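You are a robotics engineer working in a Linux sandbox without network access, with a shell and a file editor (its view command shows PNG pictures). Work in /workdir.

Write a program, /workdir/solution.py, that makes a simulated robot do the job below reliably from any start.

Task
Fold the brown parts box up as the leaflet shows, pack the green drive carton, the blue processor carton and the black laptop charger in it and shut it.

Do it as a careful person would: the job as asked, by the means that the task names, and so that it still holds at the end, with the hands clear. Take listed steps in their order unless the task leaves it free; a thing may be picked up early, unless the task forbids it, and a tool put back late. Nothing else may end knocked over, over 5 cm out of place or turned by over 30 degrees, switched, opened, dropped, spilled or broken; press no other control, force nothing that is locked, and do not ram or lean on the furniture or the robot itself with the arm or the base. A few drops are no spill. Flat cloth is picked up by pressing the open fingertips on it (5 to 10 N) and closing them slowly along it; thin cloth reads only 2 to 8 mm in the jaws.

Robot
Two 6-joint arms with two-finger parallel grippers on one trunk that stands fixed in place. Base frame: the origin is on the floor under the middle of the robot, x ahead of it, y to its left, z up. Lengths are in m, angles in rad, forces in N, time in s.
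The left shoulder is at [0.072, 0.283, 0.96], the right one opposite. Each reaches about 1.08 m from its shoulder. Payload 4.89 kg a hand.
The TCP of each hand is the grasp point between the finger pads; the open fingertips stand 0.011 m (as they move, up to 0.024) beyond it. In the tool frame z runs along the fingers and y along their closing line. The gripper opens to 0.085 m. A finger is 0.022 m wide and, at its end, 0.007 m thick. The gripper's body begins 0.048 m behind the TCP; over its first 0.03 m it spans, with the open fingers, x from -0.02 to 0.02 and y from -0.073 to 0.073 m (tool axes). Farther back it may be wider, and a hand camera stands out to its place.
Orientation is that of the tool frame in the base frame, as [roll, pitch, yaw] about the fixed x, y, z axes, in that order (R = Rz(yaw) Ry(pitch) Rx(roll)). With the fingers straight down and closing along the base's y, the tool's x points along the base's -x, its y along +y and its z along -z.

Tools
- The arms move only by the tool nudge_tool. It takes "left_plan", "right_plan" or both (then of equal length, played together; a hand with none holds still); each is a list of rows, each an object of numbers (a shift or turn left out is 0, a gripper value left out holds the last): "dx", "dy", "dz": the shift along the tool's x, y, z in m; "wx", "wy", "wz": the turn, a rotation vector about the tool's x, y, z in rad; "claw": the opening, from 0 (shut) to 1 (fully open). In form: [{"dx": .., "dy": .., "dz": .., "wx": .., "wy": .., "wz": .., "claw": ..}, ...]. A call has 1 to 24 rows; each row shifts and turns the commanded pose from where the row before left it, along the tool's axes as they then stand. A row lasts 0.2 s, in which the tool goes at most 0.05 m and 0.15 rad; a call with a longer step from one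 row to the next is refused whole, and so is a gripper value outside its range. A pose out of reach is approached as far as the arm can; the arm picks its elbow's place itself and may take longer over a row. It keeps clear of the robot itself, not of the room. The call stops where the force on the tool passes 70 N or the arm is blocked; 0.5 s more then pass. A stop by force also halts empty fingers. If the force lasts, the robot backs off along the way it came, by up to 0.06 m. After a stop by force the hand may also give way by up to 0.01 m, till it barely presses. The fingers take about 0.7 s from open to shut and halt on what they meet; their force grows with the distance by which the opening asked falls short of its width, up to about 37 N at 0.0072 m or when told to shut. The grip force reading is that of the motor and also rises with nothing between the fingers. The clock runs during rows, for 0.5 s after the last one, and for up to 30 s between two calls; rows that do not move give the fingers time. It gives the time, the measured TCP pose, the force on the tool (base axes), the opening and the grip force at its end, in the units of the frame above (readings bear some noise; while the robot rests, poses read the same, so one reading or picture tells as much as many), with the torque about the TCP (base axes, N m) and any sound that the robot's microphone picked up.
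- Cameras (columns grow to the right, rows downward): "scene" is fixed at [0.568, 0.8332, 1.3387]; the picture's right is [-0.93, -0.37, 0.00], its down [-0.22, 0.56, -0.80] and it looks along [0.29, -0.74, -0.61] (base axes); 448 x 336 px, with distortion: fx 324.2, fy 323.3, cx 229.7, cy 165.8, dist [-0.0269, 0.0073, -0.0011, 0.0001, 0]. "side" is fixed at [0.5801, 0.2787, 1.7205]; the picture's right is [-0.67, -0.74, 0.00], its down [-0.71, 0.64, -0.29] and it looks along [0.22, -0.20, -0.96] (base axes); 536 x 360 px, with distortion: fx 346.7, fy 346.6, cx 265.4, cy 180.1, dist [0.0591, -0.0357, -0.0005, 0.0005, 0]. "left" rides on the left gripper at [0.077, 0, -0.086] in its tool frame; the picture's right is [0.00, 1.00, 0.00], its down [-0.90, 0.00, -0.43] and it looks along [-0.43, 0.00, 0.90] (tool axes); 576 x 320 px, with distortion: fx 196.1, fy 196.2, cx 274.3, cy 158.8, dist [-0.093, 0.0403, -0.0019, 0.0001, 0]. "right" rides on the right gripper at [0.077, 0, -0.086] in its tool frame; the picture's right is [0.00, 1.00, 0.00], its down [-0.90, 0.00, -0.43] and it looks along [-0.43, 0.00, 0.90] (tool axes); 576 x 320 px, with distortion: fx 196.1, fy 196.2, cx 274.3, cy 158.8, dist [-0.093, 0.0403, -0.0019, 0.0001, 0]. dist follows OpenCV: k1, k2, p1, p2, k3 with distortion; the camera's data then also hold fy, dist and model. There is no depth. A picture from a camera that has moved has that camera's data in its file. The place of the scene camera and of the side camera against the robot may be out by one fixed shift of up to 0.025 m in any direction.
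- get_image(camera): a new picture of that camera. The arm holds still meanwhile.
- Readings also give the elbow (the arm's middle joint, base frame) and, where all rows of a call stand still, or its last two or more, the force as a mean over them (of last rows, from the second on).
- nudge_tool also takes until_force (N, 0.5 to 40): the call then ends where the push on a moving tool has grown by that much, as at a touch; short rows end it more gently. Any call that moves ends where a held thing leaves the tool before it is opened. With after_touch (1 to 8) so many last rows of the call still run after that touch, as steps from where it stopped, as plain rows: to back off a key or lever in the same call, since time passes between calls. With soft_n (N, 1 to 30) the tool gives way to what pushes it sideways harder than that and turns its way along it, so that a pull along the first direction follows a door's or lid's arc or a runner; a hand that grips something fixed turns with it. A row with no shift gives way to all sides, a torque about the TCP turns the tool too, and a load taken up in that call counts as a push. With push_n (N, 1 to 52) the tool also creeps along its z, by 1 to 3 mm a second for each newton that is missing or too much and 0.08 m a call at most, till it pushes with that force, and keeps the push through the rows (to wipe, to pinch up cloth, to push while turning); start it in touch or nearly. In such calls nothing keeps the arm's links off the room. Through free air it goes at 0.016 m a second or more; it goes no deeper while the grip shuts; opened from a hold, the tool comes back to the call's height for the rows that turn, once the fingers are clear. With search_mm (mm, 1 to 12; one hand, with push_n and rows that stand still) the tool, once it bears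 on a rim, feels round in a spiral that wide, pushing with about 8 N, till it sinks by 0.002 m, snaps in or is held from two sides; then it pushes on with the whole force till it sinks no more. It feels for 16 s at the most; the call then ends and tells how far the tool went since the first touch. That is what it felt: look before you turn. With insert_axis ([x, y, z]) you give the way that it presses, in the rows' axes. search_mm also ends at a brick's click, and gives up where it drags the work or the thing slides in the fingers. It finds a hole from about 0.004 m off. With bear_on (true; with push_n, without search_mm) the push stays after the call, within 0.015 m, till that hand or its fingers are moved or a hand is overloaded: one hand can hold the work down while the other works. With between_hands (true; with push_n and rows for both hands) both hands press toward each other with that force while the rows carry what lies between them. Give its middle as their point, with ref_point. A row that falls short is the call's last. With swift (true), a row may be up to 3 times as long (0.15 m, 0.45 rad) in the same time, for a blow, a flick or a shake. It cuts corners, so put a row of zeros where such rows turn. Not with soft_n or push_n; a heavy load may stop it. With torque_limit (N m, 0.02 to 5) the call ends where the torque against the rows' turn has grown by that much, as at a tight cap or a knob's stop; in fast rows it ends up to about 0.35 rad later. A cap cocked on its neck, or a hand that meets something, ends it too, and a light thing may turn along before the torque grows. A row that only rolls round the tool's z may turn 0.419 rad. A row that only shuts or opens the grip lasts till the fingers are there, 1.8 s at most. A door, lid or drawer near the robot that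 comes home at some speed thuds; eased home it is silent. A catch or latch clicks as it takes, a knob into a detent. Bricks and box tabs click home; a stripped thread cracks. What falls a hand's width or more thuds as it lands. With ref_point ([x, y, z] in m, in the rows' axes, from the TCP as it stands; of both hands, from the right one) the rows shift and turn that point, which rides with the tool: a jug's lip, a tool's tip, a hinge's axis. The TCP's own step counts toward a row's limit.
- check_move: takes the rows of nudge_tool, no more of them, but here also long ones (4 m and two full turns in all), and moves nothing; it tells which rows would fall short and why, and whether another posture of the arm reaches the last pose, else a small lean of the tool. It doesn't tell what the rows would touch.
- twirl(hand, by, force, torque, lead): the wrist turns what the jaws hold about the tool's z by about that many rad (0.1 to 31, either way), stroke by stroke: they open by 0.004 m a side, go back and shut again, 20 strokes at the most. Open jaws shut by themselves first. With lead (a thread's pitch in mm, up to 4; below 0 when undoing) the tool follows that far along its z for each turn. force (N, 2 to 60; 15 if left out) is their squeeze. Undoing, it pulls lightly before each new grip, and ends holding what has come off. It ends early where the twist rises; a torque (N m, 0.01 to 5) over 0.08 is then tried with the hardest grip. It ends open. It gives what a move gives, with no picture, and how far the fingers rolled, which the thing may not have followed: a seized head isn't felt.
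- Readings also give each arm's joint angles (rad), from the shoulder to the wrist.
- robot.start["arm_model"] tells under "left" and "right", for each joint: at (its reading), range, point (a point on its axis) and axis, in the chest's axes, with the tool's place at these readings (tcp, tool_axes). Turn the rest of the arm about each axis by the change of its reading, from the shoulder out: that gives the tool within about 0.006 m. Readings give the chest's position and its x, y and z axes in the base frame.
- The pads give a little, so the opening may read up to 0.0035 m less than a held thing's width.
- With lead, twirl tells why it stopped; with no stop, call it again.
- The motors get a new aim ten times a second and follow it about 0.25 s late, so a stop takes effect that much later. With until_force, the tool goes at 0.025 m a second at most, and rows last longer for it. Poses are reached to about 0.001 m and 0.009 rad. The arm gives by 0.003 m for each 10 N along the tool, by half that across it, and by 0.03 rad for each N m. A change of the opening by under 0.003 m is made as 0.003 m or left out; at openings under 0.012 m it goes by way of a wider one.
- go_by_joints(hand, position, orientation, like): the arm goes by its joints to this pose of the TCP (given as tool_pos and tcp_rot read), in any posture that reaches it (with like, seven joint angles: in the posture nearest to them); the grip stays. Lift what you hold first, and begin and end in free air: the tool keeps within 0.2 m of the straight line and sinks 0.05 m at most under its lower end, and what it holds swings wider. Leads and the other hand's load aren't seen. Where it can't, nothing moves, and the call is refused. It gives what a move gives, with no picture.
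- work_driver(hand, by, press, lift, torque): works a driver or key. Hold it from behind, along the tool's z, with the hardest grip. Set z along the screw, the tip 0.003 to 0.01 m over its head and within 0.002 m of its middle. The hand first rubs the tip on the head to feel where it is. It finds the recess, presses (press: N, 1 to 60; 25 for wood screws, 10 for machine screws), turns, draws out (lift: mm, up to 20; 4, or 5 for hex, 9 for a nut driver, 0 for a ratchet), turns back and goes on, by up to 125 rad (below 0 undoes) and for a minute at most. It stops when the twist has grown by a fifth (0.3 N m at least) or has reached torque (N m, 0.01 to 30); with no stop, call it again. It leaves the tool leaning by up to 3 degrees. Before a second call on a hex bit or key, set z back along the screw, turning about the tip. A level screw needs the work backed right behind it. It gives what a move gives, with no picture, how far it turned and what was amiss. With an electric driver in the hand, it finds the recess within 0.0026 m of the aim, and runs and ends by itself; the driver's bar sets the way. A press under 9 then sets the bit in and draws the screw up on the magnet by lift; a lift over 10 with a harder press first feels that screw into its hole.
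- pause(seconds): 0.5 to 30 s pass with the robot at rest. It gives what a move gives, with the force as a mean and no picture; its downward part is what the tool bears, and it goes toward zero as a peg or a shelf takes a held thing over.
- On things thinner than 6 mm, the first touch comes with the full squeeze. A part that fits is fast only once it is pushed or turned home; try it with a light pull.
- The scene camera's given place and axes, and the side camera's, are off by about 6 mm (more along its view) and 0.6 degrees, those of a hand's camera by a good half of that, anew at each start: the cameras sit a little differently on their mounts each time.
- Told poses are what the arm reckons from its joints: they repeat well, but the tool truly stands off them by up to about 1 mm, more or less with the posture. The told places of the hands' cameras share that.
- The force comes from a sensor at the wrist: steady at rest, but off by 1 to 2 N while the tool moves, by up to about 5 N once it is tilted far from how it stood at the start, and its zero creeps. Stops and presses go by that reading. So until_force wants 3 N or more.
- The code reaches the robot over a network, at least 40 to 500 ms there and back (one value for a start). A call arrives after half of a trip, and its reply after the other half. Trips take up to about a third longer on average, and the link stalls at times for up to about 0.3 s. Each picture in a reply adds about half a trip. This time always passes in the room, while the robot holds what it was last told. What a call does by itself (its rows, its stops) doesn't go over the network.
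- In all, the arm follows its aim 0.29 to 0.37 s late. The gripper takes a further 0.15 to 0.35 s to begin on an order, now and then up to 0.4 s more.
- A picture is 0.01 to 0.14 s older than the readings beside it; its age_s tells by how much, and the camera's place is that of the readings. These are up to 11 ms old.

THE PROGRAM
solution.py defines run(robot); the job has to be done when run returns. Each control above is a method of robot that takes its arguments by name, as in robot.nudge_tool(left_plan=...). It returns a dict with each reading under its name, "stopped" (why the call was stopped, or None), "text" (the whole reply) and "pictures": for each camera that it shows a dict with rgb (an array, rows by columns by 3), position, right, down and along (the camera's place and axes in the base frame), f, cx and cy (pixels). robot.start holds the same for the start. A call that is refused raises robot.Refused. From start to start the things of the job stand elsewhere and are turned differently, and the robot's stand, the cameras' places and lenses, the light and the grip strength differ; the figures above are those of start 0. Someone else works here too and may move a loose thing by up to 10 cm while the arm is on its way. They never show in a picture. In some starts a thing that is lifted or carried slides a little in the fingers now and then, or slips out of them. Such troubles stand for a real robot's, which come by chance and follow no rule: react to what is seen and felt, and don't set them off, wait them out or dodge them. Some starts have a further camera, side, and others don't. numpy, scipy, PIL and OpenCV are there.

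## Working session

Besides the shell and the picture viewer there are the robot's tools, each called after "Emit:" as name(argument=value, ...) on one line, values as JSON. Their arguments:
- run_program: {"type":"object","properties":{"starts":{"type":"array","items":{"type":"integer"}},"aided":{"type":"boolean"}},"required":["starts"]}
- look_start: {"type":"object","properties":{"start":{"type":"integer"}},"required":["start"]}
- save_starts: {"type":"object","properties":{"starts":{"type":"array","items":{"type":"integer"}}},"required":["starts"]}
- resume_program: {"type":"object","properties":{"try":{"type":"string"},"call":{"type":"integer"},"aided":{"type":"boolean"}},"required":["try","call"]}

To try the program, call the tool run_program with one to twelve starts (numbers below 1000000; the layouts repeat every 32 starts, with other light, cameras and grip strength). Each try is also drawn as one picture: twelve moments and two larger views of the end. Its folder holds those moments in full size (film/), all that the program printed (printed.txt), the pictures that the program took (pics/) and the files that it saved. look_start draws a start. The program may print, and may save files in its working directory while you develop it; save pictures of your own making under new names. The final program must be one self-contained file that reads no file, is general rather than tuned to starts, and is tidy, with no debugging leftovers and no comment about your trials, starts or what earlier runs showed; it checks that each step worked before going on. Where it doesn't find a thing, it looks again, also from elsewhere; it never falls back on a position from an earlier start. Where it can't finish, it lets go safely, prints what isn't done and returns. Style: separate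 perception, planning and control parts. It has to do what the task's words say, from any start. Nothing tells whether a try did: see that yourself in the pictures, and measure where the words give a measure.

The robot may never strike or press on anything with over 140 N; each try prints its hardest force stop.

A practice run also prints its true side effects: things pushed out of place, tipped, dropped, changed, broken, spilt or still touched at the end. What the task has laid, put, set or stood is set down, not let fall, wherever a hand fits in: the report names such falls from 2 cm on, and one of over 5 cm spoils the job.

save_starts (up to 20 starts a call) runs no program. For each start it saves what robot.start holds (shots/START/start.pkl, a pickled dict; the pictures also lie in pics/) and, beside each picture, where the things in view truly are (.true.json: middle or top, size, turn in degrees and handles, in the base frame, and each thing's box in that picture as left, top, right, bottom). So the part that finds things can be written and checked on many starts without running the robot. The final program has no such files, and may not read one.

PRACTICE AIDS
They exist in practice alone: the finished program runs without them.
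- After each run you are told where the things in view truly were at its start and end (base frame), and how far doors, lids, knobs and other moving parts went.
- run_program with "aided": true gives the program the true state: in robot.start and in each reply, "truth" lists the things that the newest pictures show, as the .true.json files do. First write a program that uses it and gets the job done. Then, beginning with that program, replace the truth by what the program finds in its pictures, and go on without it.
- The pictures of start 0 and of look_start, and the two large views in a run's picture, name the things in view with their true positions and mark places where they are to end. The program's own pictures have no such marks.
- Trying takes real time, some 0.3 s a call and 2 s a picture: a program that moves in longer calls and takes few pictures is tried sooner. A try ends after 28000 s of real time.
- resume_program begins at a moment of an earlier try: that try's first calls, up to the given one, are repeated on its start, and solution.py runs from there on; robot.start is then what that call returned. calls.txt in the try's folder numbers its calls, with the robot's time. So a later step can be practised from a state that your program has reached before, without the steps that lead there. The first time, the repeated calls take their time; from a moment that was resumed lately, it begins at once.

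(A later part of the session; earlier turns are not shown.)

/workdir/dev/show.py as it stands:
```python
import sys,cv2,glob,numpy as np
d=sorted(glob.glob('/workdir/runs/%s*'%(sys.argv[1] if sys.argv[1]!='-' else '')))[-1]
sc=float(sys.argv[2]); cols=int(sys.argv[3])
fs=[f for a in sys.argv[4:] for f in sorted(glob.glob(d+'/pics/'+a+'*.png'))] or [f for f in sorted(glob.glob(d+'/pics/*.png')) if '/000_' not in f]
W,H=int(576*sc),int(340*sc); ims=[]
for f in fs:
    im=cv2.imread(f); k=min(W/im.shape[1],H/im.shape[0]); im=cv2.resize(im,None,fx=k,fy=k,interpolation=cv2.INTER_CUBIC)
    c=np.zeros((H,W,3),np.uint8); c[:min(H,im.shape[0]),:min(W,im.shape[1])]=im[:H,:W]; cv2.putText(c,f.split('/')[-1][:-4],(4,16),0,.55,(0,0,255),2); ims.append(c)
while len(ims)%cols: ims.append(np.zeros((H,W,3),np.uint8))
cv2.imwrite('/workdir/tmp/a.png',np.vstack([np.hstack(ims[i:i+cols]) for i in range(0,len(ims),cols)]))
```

```bash
cd /workdir; dev/last | cut -c1-220; python3 dev/show.py - 0.8 3
```

```text
runs/012_start9
        #0 L[-28.5 230.3 239.4][0.0 0.0 -0.1] g85.2 R[-159.3 -456.9 258.4][0.1 0.2 0.2] g85.2 |  | box[0.0 0.0 1.0] y5 t0 
        #1 L[0.3 200.3 60.1][0.3 0.4 -0.5]  R[0.1 -30.2 60.0][-0.2 1.2 0.3]  |  | box[0.0 0.0 1.0] y5 t0 
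        #2 L[0.2 200.3 10.0][0.2 0.1 -0.7]  R[0.8 -30.2 9.8][0.1 1.1 -0.1]  |  | box[0.0 0.0 1.0] y5 t0 
press   #3 L[0.1 200.0 2.9][-1.6 0.1 9.9]  R[0.7 -30.3 3.7][-2.9 0.6 10.9]  |  | box[0.0 0.0 1.0] y5 t0 
drag    #4 L[2.4 200.6 2.9][3.1 -1.0 9.5]  R[2.8 -31.5 3.7][3.3 -2.2 10.7]  |  | box[11.0 -1.0 1.0] y1 t0 
up      #5 L[-0.4 200.3 89.6][-0.2 0.0 -1.2]  R[0.0 -30.2 88.9][-0.7 0.8 -0.2]  |  | box[9.0 -1.0 2.0] y1 t0 
        #6 L[99.3 60.3 120.0][0.4 0.2 0.3]  R[0.0 -80.7 120.1][-1.1 1.7 0.2]  |  | box[9.0 -1.0 2.0] y1 t0 
        #7 L[99.3 60.3 120.0][0.4 0.2 0.3]  R[0.0 -80.7 120.1][-1.1 1.7 0.2]  |  | box[9.0 -1.0 2.0] y1 t0 
over    #8 L[91.6 59.7 120.1][0.4 -0.1 0.3]  R[0.4 -55.0 7.0][-0.3 1.2 0.0]  |  | box[0.0 0.0 2.0] y1 t0 
bear    #9 L[90.9 59.6 120.7][0.3 0.1 0.0]  R[0.7 -54.8 3.4][-1.1 0.1 35.4]  |  | box[0.0 0.0 1.0] y1 t0 
        #11 L[-159.7 35.3 4.1][0.6 -0.0 0.2]  R[0.6 -54.8 3.4][-1.3 0.5 35.6]  |  | box[0.0 0.0 1.0] y1 t0 
pre     #12 L[-152.2 35.9 -1.7][-12.1 0.4 4.0]  R[0.9 -54.8 3.4][0.2 0.8 34.8]  |  | box[1.0 -0.0 1.0] y1 t0 
lift    #13 L[-143.1 36.5 27.3][-12.7 1.3 2.8]  R[1.5 -54.7 3.2][1.7 1.2 34.5]  | Ls=34 | box[1.0 -0.0 1.0] y1 t0 
back    #14 L[-159.0 36.0 0.7][-0.1 0.1 0.5]  R[1.5 -54.7 3.2][0.8 1.1 34.8]  | Ls=12 | box[1.0 -0.0 1.0] y1 t0 
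bite    #15 L[-150.6 35.7 -1.8][-11.3 1.4 2.0]  R[1.5 -54.7 3.2][1.5 1.0 34.4]  | Ls=10 | box[1.0 -0.0 1.0] y0 t0 
arc65   #16 L[-122.7 35.2 32.6][-5.2 -1.1 2.2]  R[1.7 -54.7 3.3][1.5 1.2 34.5]  | Ls=65 | box[2.0 -0.0 1.0] y0 t0 
top     #17 L[-75.4 35.2 27.0][-4.0 -1.3 5.6]  R[1.7 -54.7 3.3][2.2 1.7 34.2]  | Ls=136 Lfe=-2 Lbe=-2 | box[2.0 -0.0 1.0] y0 t0 
pause   #18 L[-74.9 35.2 26.6][-3.1 -0.2 5.1]  R[1.7 -54.6 3.3][1.9 1.4 34.5]  | Ls=137 Lfe=-4 Lbe=-4 | box[2.0 -0.0 1.0] y0 t0 
rel     #19 L[-135.2 35.8 79.4][-0.0 -0.3 -0.3]  R[1.7 -54.6 3.3][1.8 1.3 34.4]  | Ls=81 Lfe=-1 Lbe=-1 | box[2.0 -0.0 1.0] y0 t0 
        #20 L[159.3 35.5 5.1][0.1 -0.0 0.1]  R[1.6 -54.6 3.3][1.3 1.5 34.7]  | Ls=81 Lfe=-1 Lbe=-1 | box[2.0 -0.0 1.0] y0 t0 
pre     #21 L[152.9 37.5 -0.3][14.2 3.1 0.5]  R[-0.1 -55.0 3.2][-2.2 -0.7 36.2]  | Ls=81 Lfe=-1 Lbe=-1 | box[0.0 0.0 1.0] y1 t0 
lift    #22 L[138.2 35.1 28.1][0.1 -0.4 -0.4]  R[-0.4 -55.1 3.2][-2.4 -0.6 35.5]  | Ls=81 Rs=7 Lfe=-1 Lbe=-1 | box[-1.0 0.0 1.0] y1 t0 
back    #23 L[159.4 35.2 1.6][-0.4 -0.3 0.5]  R[-0.4 -55.1 3.2][-2.6 -0.3 35.9]  | Ls=81 Rs=7 Lfe=-1 Lbe=-1 | box[-1.0 0.0 1.0] y1 t0 
bite    #24 L[152.0 35.5 0.8][11.5 -0.0 1.4]  R[-0.4 -55.1 3.2][-3.0 -0.2 35.8]  | Ls=81 Rs=7 Lfe=-1 Lbe=-1 | box[-1.0 0.0 1.0] y1 t0 
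arc65   #25 L[123.7 35.8 34.2][5.2 0.0 2.6]  R[-0.9 -54.7 3.5][-3.6 -0.1 35.9]  | Ls=81 Rs=65 Lfe=-1 Lbe=-1 | box[-2.0 0.0 1.0] y2 t0 
top     #26 L[76.4 35.2 27.7][2.4 0.9 4.3]  R[-0.8 -54.7 3.5][-3.2 -0.2 35.5]  | Ls=81 Rs=134 Lfe=-1 Lbe=-1 | box[-2.0 0.0 1.0] y2 t0 
pause   #27 L[76.1 35.3 27.4][1.8 1.2 4.1]  R[-0.8 -54.7 3.5][-3.5 -0.1 35.6]  | Ls=81 Rs=135 Lfe=-1 Rfe=-1 Lbe=-1 Rbe=-1 | box[-2.0 0.0 1.0] y2 t0 
rel     #28 L[135.2 35.1 80.3][0.2 -0.2 -0.6]  R[-0.7 -54.7 3.5][-3.4 -0.1 35.4]  | Ls=81 Rs=80 Lfe=-1 Rfe=-1 Lbe=-1 Rbe=-1 | box[-2.0 0.0 1.0] y2 t0 
        #30 L[138.6 124.1 76.5][0.3 -0.1 -0.3] g42.4 R[-0.7 -54.7 3.5][-3.6 -0.4 35.8]  | Ls=81 Rs=80 Lfe=-1 Rfe=-1 Rbe=-1 | box[-2.0 0.0 1.0] y2 t0 
        #31 L[138.5 123.7 14.8][0.2 -0.0 0.2] g42.4 R[-0.7 -54.7 3.5][-3.4 -0.1 35.4]  | Ls=81 Rs=80 Lfe=-1 Rfe=-1 Rbe=-1 | box[-2.0 0.0 1.0] y2 t0 
ear     #32 L[89.9 51.4 14.2][-0.6 0.5 0.1] g42.8 R[-0.7 -54.6 3.5][-3.2 0.2 35.4]  | Ls=81 Rs=79 Lfe=-1 Rfe=-1 Rbe=147 | box[-2.0 0.0 1.0] y2 t0 
pinch   #33 L[88.6 51.5 16.8][-5.7 -0.3 0.2] g8.9 R[-0.6 -54.6 3.5][-3.0 0.3 35.4]  | Ls=81 Rs=87 Lfe=-1 Rfe=-1 Rbe=172 | box[-1.0 0.0 1.0] y2 t0 
pause   #34 L[88.8 51.4 16.8][-4.7 -0.6 -0.2] g8.9 R[-0.4 -54.6 3.5][-2.7 0.4 35.1]  | Ls=81 Rs=87 Lfe=-1 Rfe=-1 Rbe=172 | box[-1.0 0.0 1.0] y2 t0 
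rel     #35 L[86.9 103.7 76.2][-0.4 -0.2 -0.5] g42.0 R[-0.5 -54.6 3.5][-2.8 0.6 35.1]  | Ls=81 Rs=79 Lfe=-1 Rfe=-1 Rbe=101 | box[-1.0 0.0 1.0] y2 t0 
        #36 L[86.9 103.7 76.2][-0.4 -0.2 -0.5] g42.0 R[-0.5 -54.6 3.5][-2.8 0.6 35.1]  | Ls=81 Rs=79 Lfe=-1 Rfe=-1 Rbe=101 | box[-1.0 0.0 1.0] y2 t0 
        #37 L[-137.8 123.2 75.1][0.5 -0.2 0.2] g42.0 R[-0.3 -54.6 3.5][-2.9 0.4 35.1]  | Ls=81 Rs=79 Lfe=-1 Rfe=-1 Lbe=-1 Rbe=101 | box[-1.0 0.0 1.0] y2 t0 
        #38 L[-138.7 123.1 14.1][-0.1 -0.2 0.2] g42.0 R[-0.4 -54.6 3.6][-2.6 0.2 35.2]  | Ls=81 Rs=79 Lfe=-1 Rfe=-1 Lbe=-1 Rbe=101 | box[-1.0 0.0 1.0] y2 t0 
ear     #39 L[-89.2 51.9 13.4][0.3 0.5 0.0] g42.0 R[-0.3 -54.5 3.6][-2.7 0.7 35.3]  | Ls=82 Rs=79 Lfe=-1 Rfe=-1 Lbe=142 Rbe=101 | box[-1.0 0.0 1.0] y2 t0 
pinch   #40 L[-90.0 51.2 16.4][-2.0 -0.2 -0.2] g8.9 R[-0.3 -54.5 3.6][-2.5 0.4 35.0]  | Ls=90 Rs=79 Lfe=-1 Rfe=-1 Lbe=170 Rbe=101 | box[-1.0 0.0 1.0] y2 t0 
pause   #41 L[-90.0 51.2 16.4][-1.8 0.0 -0.3] g8.9 R[-0.3 -54.5 3.6][-2.5 0.5 35.2]  | Ls=90 Rs=79 Lfe=-1 Rfe=-1 Lbe=170 Rbe=101 | box[-1.0 0.0 1.0] y2 t0 
rel     #42 L[-86.9 103.1 75.7][-0.1 -0.2 -0.2] g41.5 R[-0.2 -54.5 3.6][-2.3 0.8 35.1]  | Ls=80 Rs=79 Lfe=-1 Rfe=-1 Lbe=100 Rbe=101 | box[-1.0 0.0 1.0] y2 t0 
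        #43 L[-86.9 103.1 75.7][-0.1 -0.2 -0.2] g41.5 R[-0.2 -54.5 3.6][-2.3 0.8 35.1]  | Ls=80 Rs=79 Lfe=-1 Rfe=-1 Lbe=100 Rbe=101 | box[-1.0 0.0 1.0] y2 t0 
unhold  #44 L[-86.1 103.4 75.2][-0.5 0.0 -0.2] g41.5 R[-2.7 -53.6 73.9][-0.6 0.8 -0.6]  | Ls=80 Rs=79 Lfe=-1 Rfe=-1 Lbe=100 | box[-1.0 0.0 2.0] y1 t0 
        #45 L[-0.6 55.0 88.1][0.0 0.2 -1.9]  R[-2.4 -129.0 72.3][-0.4 1.0 -0.1]  | Ls=80 Rs=79 Lfe=-1 Rfe=-1 Lbe=100 Rbe=101 | box[-1.0 0.0 2.0] y1 t0 
over    #46 L[-0.2 39.7 5.8][0.2 0.2 -1.0]  R[-2.4 -129.1 72.3][-0.5 0.7 -0.1]  | Ls=80 Rs=79 Lfe=-1 Rfe=-1 Lbe=100 Rbe=101 | box[-1.0 0.0 2.0] y1 t0 
bear    #47 L[0.3 39.9 3.2][1.6 -0.1 34.5]  R[-2.9 -129.1 72.8][-0.4 1.1 -0.1]  | Ls=80 Rs=79 Lfe=-1 Rfe=-1 Lbe=100 Rbe=101 | box[-1.0 0.0 1.0] y1 t0 
        #48 L[0.3 39.9 3.2][1.6 -0.1 35.0]  R[135.8 -122.3 57.3][-1.1 0.8 -0.3] g42.4 | Ls=80 Rs=79 Lfe=-1 Rfe=-1 Lbe=100 Rbe=101 | box[-1.0 0.0 1.0] y1 t0 
        #49 L[0.2 40.0 3.2][0.7 -0.0 35.2]  R[136.5 -124.0 -0.7][-0.6 -1.6 6.6] g48.0 | Ls=80 Rs=30 Lfe=-1 Rfe=-2 Lbe=100 Rbe=101 | box[-1.0 0.0 1.0] y1 t0 
ear     #50 L[-0.4 45.7 3.1][0.5 13.9 33.5]  R[88.3 -53.3 -1.2][-0.3 -5.7 8.0] g43.9 | Ls=80 Rs=82 Lfe=-1 Rfe=5 Lbe=100 Rbe=101 | box[1.1 7.0 1.0] y5 t0 
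pinch   #51 L[-0.8 45.1 3.1][-1.5 13.4 34.4]  R[92.2 -53.3 4.9][9.5 -1.2 10.8] g11.2 | Ls=80 Rs=92 Lfe=-1 Rfe=6 Lbe=100 Rbe=101 | box[0.1 6.0 1.0] y5 t0 
pause   #52 L[-0.9 44.9 3.1][-1.5 12.9 34.4]  R[92.1 -53.4 4.9][9.0 -1.8 10.9] g11.2 | Ls=80 Rs=92 Lfe=-1 Rfe=6 Lbe=100 Rbe=101 | box[0.1 6.0 1.0] y5 t0 
rel     #53 L[-1.1 44.2 3.1][-1.4 10.7 34.6]  R[84.4 -101.2 57.8][-0.5 0.9 -0.5] g41.5 | Ls=80 Rs=60 Lfe=-1 Lbe=100 Rbe=101 | box[0.1 5.0 1.0] y5 t0 
        #54 L[-1.1 44.2 3.1][-1.4 10.7 34.6]  R[84.4 -101.2 57.8][-0.5 0.9 -0.5] g41.5 | Ls=80 Rs=60 Lfe=-1 Lbe=100 Rbe=101 | box[0.1 5.0 1.0] y5 t0 
        #55 L[-1.0 43.8 3.1][-1.4 9.9 34.5]  R[-141.1 -120.9 60.5][-0.6 1.0 0.1] g41.5 | Ls=80 Rs=60 Lfe=-1 Lbe=100 Rbe=101 | box[0.1 5.0 1.0] y5 t0 
        #56 L[-0.9 43.6 3.4][-1.3 8.8 34.5]  R[-141.4 -121.8 -1.1][-0.8 1.3 0.3] g41.5 | Ls=80 Rs=60 Lfe=-1 Lbe=100 Rbe=101 | box[0.1 5.0 1.0] y5 t0 
ear     #57 L[-0.8 43.4 3.4][-0.3 8.2 33.9]  R[-89.9 -52.7 0.7][0.4 -4.1 7.4] g43.2 | Ls=81 Rs=60 Lfe=153 Lbe=100 Rbe=101 | box[0.1 4.0 1.0] y5 t0 
pinch   #58 L[-1.0 42.8 3.0][-1.5 7.6 34.2]  R[-89.5 -51.4 3.9][5.8 -0.3 7.9] g11.2 | Ls=80 Rs=60 Lfe=172 Lbe=100 Rbe=101 | box[0.1 4.0 1.0] y5 t0 
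pause   #59 L[-1.0 42.7 3.0][-1.3 7.7 34.2]  R[-89.6 -51.5 3.9][5.4 -0.7 8.1] g11.2 | Ls=80 Rs=60 Lfe=172 Lbe=100 Rbe=101 | box[-0.9 4.0 1.0] y5 t0 
rel     #60 L[-0.9 42.4 3.0][-1.1 6.6 34.4]  R[-88.8 -101.6 60.1][-0.7 1.3 -0.2] g41.5 | Ls=79 Rs=60 Lfe=102 Lbe=100 Rbe=101 | box[0.1 4.0 1.0] y5 t0 
        #61 L[-0.9 42.4 3.0][-1.1 6.6 34.4]  R[-88.8 -101.6 60.1][-0.7 1.3 -0.2] g41.5 | Ls=79 Rs=60 Lfe=102 Lbe=100 Rbe=101 | box[0.1 4.0 1.0] y5 t0 
```

View /workdir/tmp/a.png

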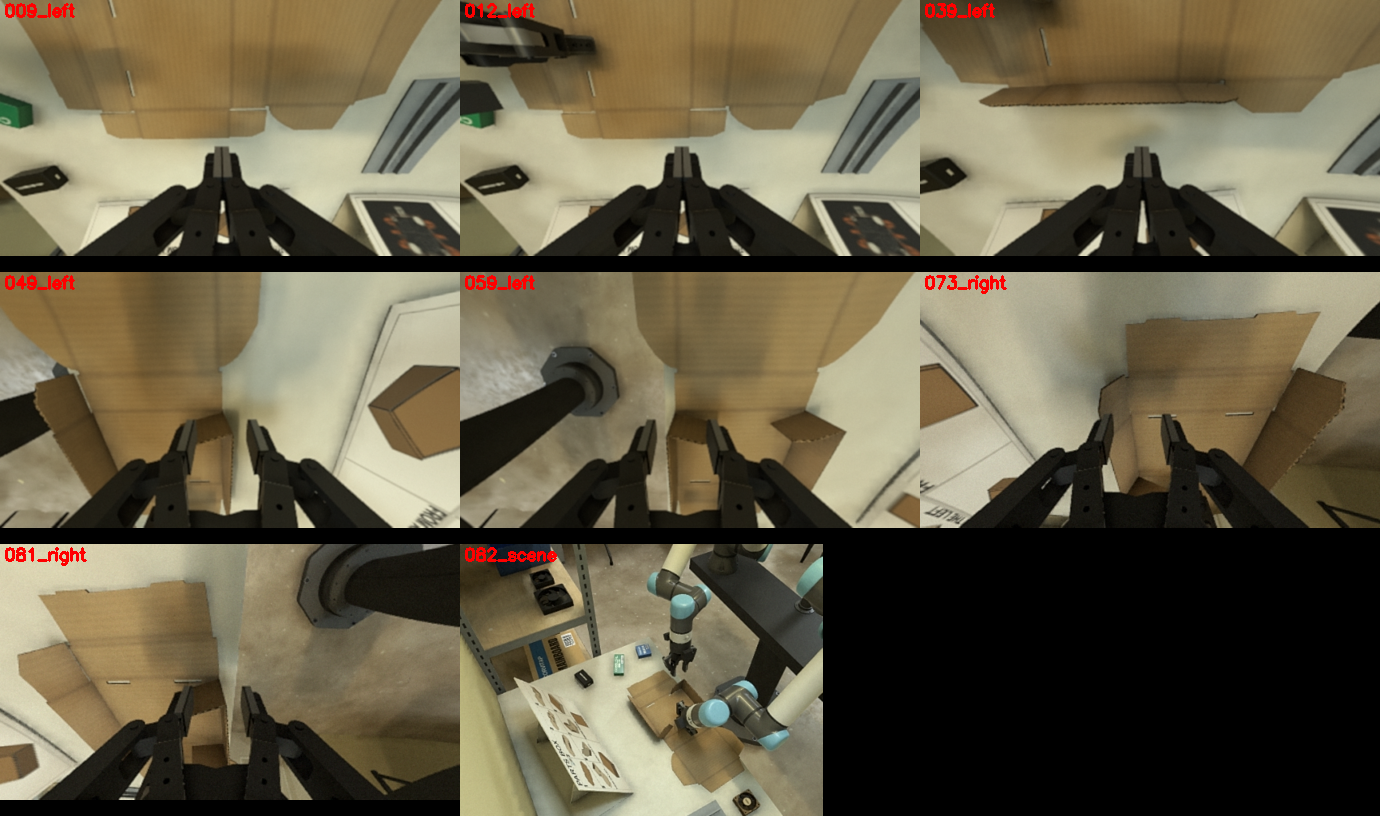

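```bash
cd /workdir; ls; ls runs; cat dev/xlib.py; echo ------; cat dev/e.py; cat dev/last; cat dev/show.py; cat dev/rect.py
```

```text
dev
pics
runs
shots
solution.py
start0
tmp
003_start0
004_start0
005_start0
006_start0
007_start0
008_start0
009_start9
010_start9
011_start9
012_start9
import time, numpy as np
from scipy.spatial.transform import Rotation as Rot
np.set_printoptions(precision=1,suppress=True,linewidth=200)
TIP=0.024
def rv(v): return Rot.from_rotvec(v).as_matrix()
def Rz(d): return rv([0,0,np.radians(d)])
def Ry(d): return rv([0,np.radians(d),0])
def Rx(d): return rv([np.radians(d),0,0])
DOWN=np.diag([-1.,1,-1])
def ori(yaw=0,tilt=0,az=0):
    """fingers down, turned by yaw; then the hand's back leans by tilt toward azimuth az"""
    return Rz(az)@Ry(tilt)@Rz(-az)@Rz(yaw)@DOWN
class X:
    def __init__(s,robot):
        s.robot=robot; s.n=-1; s.r=robot.start; s.T={}; s.upd(s.r)
        s.cmd={h:s.meas(h) for h in ('left','right')}
        s.c=np.zeros(3); s.B=np.eye(3)
    def upd(s,r):
        s.n+=1
        for t in r.get('truth',[]): s.T[t['name'].replace('brown parts box ','')]=t
        s.now=[t for t in r.get('truth',[])]
    def setbox(s):
        b=s.T['brown parts box']; s.c=np.array(b['centre'][:2]+[0.74]); s.B=Rz(b['yaw'])
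    def meas(s,h):
        return np.array(s.r[h+'_tool_pos']), Rot.from_euler('xyz',s.r[h+'_tcp_rot']).as_matrix()
    def W(s,p,R,tip=TIP):
        R=s.B@R
        return s.c+s.B@(np.array(p,float)/1000)-R[:,2]*tip, R
    def tip(s,h,tip=TIP):
        p,R=s.meas(h); return s.B.T@(p+R[:,2]*tip-s.c)*1000
    def F(s,h): return s.B.T@np.array(s.r[h+'_contact_force'])
    def ang(s):
        A={'left side':'Ls','right side':'Rs','left front ear':'Lfe','right front ear':'Rfe','left back ear':'Lbe','right back ear':'Rbe','front wall':'fw','wall top':'wt','inner wall':'iw','back wall':'bw','lid':'lid','lid flap':'flap','left lid wing':'Lw','right lid wing':'Rw'}
        cur={t['name'].replace('brown parts box ',''):t for t in s.now}
        return ' '.join('%s=%.0f'%(v,cur[k]['now']) for k,v in A.items() if k in cur and abs(cur[k]['now'])>0.6)
    def log(s,tag=''):
        b=s.T.get('brown parts box')
        extra=[l[:110] for l in s.r['text'].split('\n') if not l.startswith(('left_','right_','chest','left joints','right joints','clock'))]
        f=lambda v:'['+' '.join('%.1f'%a for a in v)+']'
        bb='' if b is None else 'box%s y%.0f t%.0f'%(f(s.B.T@(np.array(b['centre'])-s.c)*1000),b['yaw'],b['tilt'])
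        g=lambda h:'g%.1f'%(s.r[h+'_finger_gap']*1e3) if s.r[h+'_finger_gap']>0.0005 else ''
        with open('log.txt','a') as o:
            print('%-7s #%d L'%(tag,s.n)+f(s.tip('left'))+f(s.F('left')),g('left'),'R'+f(s.tip('right'))+f(s.F('right')),g('right'),'|',s.ang(),'|',bb,' '.join(extra).replace('the force on the tool changed by as much as was asked; the commanded pose now l','')[:100],file=o)
    def pic(s,cam):
        r=s.robot.get_image(camera=cam); s.upd(r); return r['pictures'][cam]
    def go(s,left=None,right=None,step=0.04,turn=0.14,tag='',wait=0,meas=False,**kw):
        """each hand: list of (tip mm, R, claw)"""
        P={h:w for h,w in (('left',left),('right',right)) if w is not None}
        P={h:([w] if isinstance(w,tuple) else w) for h,w in P.items()}
        n=max(len(w) for w in P.values())
        cur={h:(s.meas(h) if meas else s.cmd[h]) for h in P}; plans={h:[] for h in P}; poses={h:[] for h in P}
        for i in range(n):
            tg={h:w[min(i,len(w)-1)] for h,w in P.items()}
            goal={h:s.W(t[0],t[1],t[3] if len(t)>3 else TIP) for h,t in tg.items()}
            w={h:Rot.from_matrix(cur[h][1].T@goal[h][1]).as_rotvec() for h in P}
            m=int(max([1]+[np.ceil(np.linalg.norm(goal[h][0]-cur[h][0])/step) for h in P]+[np.ceil(np.linalg.norm(w[h])/turn) for h in P]))
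            for h in P:
                p,R=cur[h]; dp=(goal[h][0]-p)/m
                for j in range(m):
                    d=R.T@dp; row=dict(zip(('dx','dy','dz','wx','wy','wz'),map(float,list(d)+list(w[h]/m))))
                    if len(tg[h])>2 and tg[h][2] is not None: row['claw']=float(tg[h][2])
                    plans[h].append(row); R=R@rv(w[h]/m); p=p+dp; poses[h].append((p,R))
                cur[h]=goal[h]
        for h in P:
            plans[h]+=[dict(dx=0.0)]*wait; poses[h]+=[cur[h]]*wait
        N=len(plans[h])
        for i in range(0,N,24):
            s.r=s.robot.nudge_tool(**{h+'_plan':plans[h][i:i+24] for h in P},**kw); s.upd(s.r)
            for h in P: s.cmd[h]=poses[h][min(i+23,N-1)]
            if s.r['stopped']:
                for h in P: s.cmd[h]=s.meas(h)
                break
        s.log(tag)
        return s.r
    def pause(s,t,tag='pause'):
        s.r=s.robot.pause(seconds=t); s.upd(s.r); s.log(tag)
    def hold(s,h,p,R,n=35,back=(-4,0,0)):
        p=np.array(p,float); ax=list(map(float,R.T@np.array([0,0,-1.])))
        s.go(**{h:[([p[0],p[1],p[2]+65],R,0),(p,R,0)]},tag='over')
        s.go(**{h:[(p,R,0)]*5+[(p+np.array(back)*k/3,R,0) for k in (1,2,3,3,3,3)]},push_n=n,bear_on=True,insert_axis=ax,tag='bear')
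    def unhold(s,h,up=70):
        p,R=s.meas(h); s.go(**{h:(s.tip(h)+[0,0,up],s.B.T@R,0)},meas=True,tag='unhold')
    def fold(s,h,hinge,out,L,R,half,top,bias,pre=5.5,first=38,name=None,r=None):
        """friction-lift a flat panel by its edge, then bend it to top"""
        hinge=np.array(hinge,float); out=np.array(out,float); Z=np.array([0,0,1.])
        def arc(a,pre,dz=0):
            a=np.radians(a); return (hinge+out*(half+(L-pre)*np.cos(a))+Z*((L-pre)*np.sin(a)+dz),R,0)
        far=hinge+out*(L+half+6)
        s.go(**{h:[(far+Z*75,R,0),(far+Z*4,R,0)]})
        s.go(**{h:[(far-Z*1,R,0),arc(0,0,bias/2),arc(0,pre,bias)]},step=0.003,tag='pre')
        s.go(**{h:[arc(a,pre,bias*max(0,1-a/20)) for a in np.linspace(2,first,18)]},tag='lift')
        s.go(**{h:[(far+Z*25+out*3,R,0),(far+Z*1.5,R,0)]},tag='back')
        t=12; dz=1.0-L*np.sin(np.radians(t))
        s.go(**{h:arc(t,5,dz+bias/2)},step=0.004,tag='bite')
        s.go(**{h:[arc(a,5,dz) for a in np.linspace(t,65,16)]},tag='arc65')
        r=r or L-15
        def over(a):
            a=np.radians(a); return (hinge+out*(half+r*np.cos(a)+1.5*np.sin(a))+Z*(1.5+r*np.sin(a)-1.5*np.cos(a)),R,0)
        s.go(**{h:[over(a) for a in np.linspace(80,top,10)]},step=0.005,tag='top')
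        return over
    def G(s,p,R,g): return (np.array(p,float),R,g/85.,0.024-0.013*(g/85.)**2)
    def ear(s,h,sx,sy,R,hold=4,gf=9):
        def P(u,v,g,z=18): return s.G([sx*(94.5-u),sy*(73.1+v),z],R,g)
        g=42; path=[]
        for a in np.radians([0,15,30,45,60,75,90]):
            path.append(P(44*np.sin(a)-1.5*np.cos(a)-12-g/2,44*np.cos(a)+1.5*np.sin(a)+11,g))
        for a,r in ((105,33),(120,35),(135,38)):
            a=np.radians(a); path.append(P(r*np.sin(a)+1-g/2,r*np.cos(a)+1.5+11,g))
        s.go(**{h:[P(-44,50,g,80)]},wait=2)
        s.go(**{h:[P(-44,50,g)]},step=0.015)
        s.go(**{h:path+[P(5,-22,g)]},step=0.01,tag='ear')
        s.go(**{h:[P(4,-22,gf)]},wait=4,tag='pinch')
        if hold: s.pause(hold)
        s.go(**{h:[P(5,-22,g)]*4+path[:4:-1]+[P(8,30,g,80)]},step=0.012,tag='rel')
    def rebox(s):
        b=s.T['brown parts box']; s.c=np.array(b['centre'][:2]+[0.74])
        s.B=Rz(b['yaw'])
------
def run(robot):
    x=X(robot); x.c=np.array([0.754,0.135,0.74]); x.B=Rz(4.5); x.log()
    RL=ori(0,15,90); RR=ori(0,25,-90)
    x.go(left=([0,200,60],RL,0),right=([0,-30,60],RR,0))
    x.go(left=([0,200,10],RL,0),right=([0,-30,10],RR,0))
    x.go(left=([0,200,-2],RL,0),right=([0,-30,-2],RR,0),step=0.004,tag='press')
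    x.c=np.array([0.68,0.16,0.74]); x.B=Rz(0)
    x.go(left=([0,200,-2],RL,0),right=([0,-30,-2],RR,0),step=0.006,tag='drag')
    x.go(left=([0,200,90],RL,0),right=([0,-30,90],RR,0),tag='up')
    RL=ori(0,0,0); RR=ori(0,30,-90)
    x.go(left=([100,60,120],RL,0),right=([0,-80,120],RR,0))
    x.pic('left'); x.log(); x.rebox()
    x.hold('right',[0,-55,7],RR)
    x.pic('left')
    for sx in (-1,1):
        over=x.fold('left',[sx*91.5,35,0],[sx,0,0],51,RL,11,142,-2.5)
        x.pause(15)
        x.go(left=[over(a) for a in (120,100,80)]+[([sx*135,35,38],RL,0),([sx*135,35,80],RL,0)],tag='rel',step=0.01)
    x.pic('left')
    for sx in (1,-1):
        x.ear('left',sx,1,ori(-90)); x.pic('left'); x.log()
    x.unhold('right',90)
    x.go(left=([0,55,90],ori(0,30,90),0),right=([0,-130,90],ori(90,10,-90),0))
    x.hold('left',[0,40,7],ori(0,30,90))
    for sx in (1,-1):
        x.ear('right',sx,-1,ori(90,10,-110)); x.pic('right'); x.log()
    x.pic('scene')
#!/bin/bash
cd /workdir; d=$(ls -d runs/* | tail -1); echo $d; cat $d/log.txt; tail -5 $d/printed.txt 2>/dev/null
import sys,cv2,glob,numpy as np
d=sorted(glob.glob('/workdir/runs/%s*'%(sys.argv[1] if sys.argv[1]!='-' else '')))[-1]
sc=float(sys.argv[2]); cols=int(sys.argv[3])
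fs=[f for a in sys.argv[4:] for f in sorted(glob.glob(d+'/pics/'+a+'*.png'))] or [f for f in sorted(glob.glob(d+'/pics/*.png')) if '/000_' not in f]
W,H=int(576*sc),int(340*sc); ims=[]
for f in fs:
    im=cv2.imread(f); k=min(W/im.shape[1],H/im.shape[0]); im=cv2.resize(im,None,fx=k,fy=k,interpolation=cv2.INTER_CUBIC)
    c=np.zeros((H,W,3),np.uint8); c[:min(H,im.shape[0]),:min(W,im.shape[1])]=im[:H,:W]; cv2.putText(c,f.split('/')[-1][:-4],(4,16),0,.55,(0,0,255),2); ims.append(c)
while len(ims)%cols: ims.append(np.zeros((H,W,3),np.uint8))
cv2.imwrite('/workdir/tmp/a.png',np.vstack([np.hstack(ims[i:i+cols]) for i in range(0,len(ims),cols)]))
import json,cv2,numpy as np,sys
def load(p):
    c=json.load(open(p+'.json')); c['rgb']=cv2.imread(p+'.png')[:,:,::-1].copy()
    for k in ('position','right','down','along','dist'): c[k]=np.array(c[k],float)
    return c
def project(c,P):
    d=P-c['position']; z=d@c['along']; x=d@c['right']/z; y=d@c['down']/z
    k1,k2,p1,p2,k3=c['dist']; r2=x*x+y*y; f=1+r2*(k1+r2*(k2+r2*k3))
    return np.stack([c['f']*(x*f+2*p1*x*y+p2*(r2+2*x*x))+c['cx'],c['fy']*(y*f+p1*(r2+2*y*y)+2*p2*x*y)+c['cy']],-1)
def rect(c,cx,cy,yaw,z=0.743,xr=(-160,160),yr=(-200,330),s=3):
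    X,Y=np.meshgrid(np.arange(xr[0]*s,xr[1]*s)/s/1000,np.arange(yr[0]*s,yr[1]*s)/s/1000,indexing='ij')
    co,si=np.cos(yaw),np.sin(yaw)
    P=np.stack([cx+co*X-si*Y,cy+si*X+co*Y,0*X+z],-1)
    uv=project(c,P).astype(np.float32)
    return cv2.remap(c['rgb'],uv[...,0],uv[...,1],cv2.INTER_CUBIC)
if __name__=='__main__':
    out=[]
    for n in ('009','011'):
        im=rect(load('runs/003_start0/pics/%s_left'%n),.796,.176,np.radians(10.7))[:,:,::-1].copy()
        for x in range(-160,160,20): cv2.line(im,(0,(x+160)*3),(12,(x+160)*3),(0,0,255)); cv2.putText(im,str(x),(14,(x+160)*3+4),0,.4,(0,0,255))
        for y in range(-200,330,20): cv2.line(im,((y+200)*3,0),((y+200)*3,12),(0,0,255)); cv2.putText(im,str(y),((y+200)*3-12,24),0,.4,(0,0,255))
        out.append(im)
    cv2.imwrite('tmp/a.png',np.vstack(out))
```

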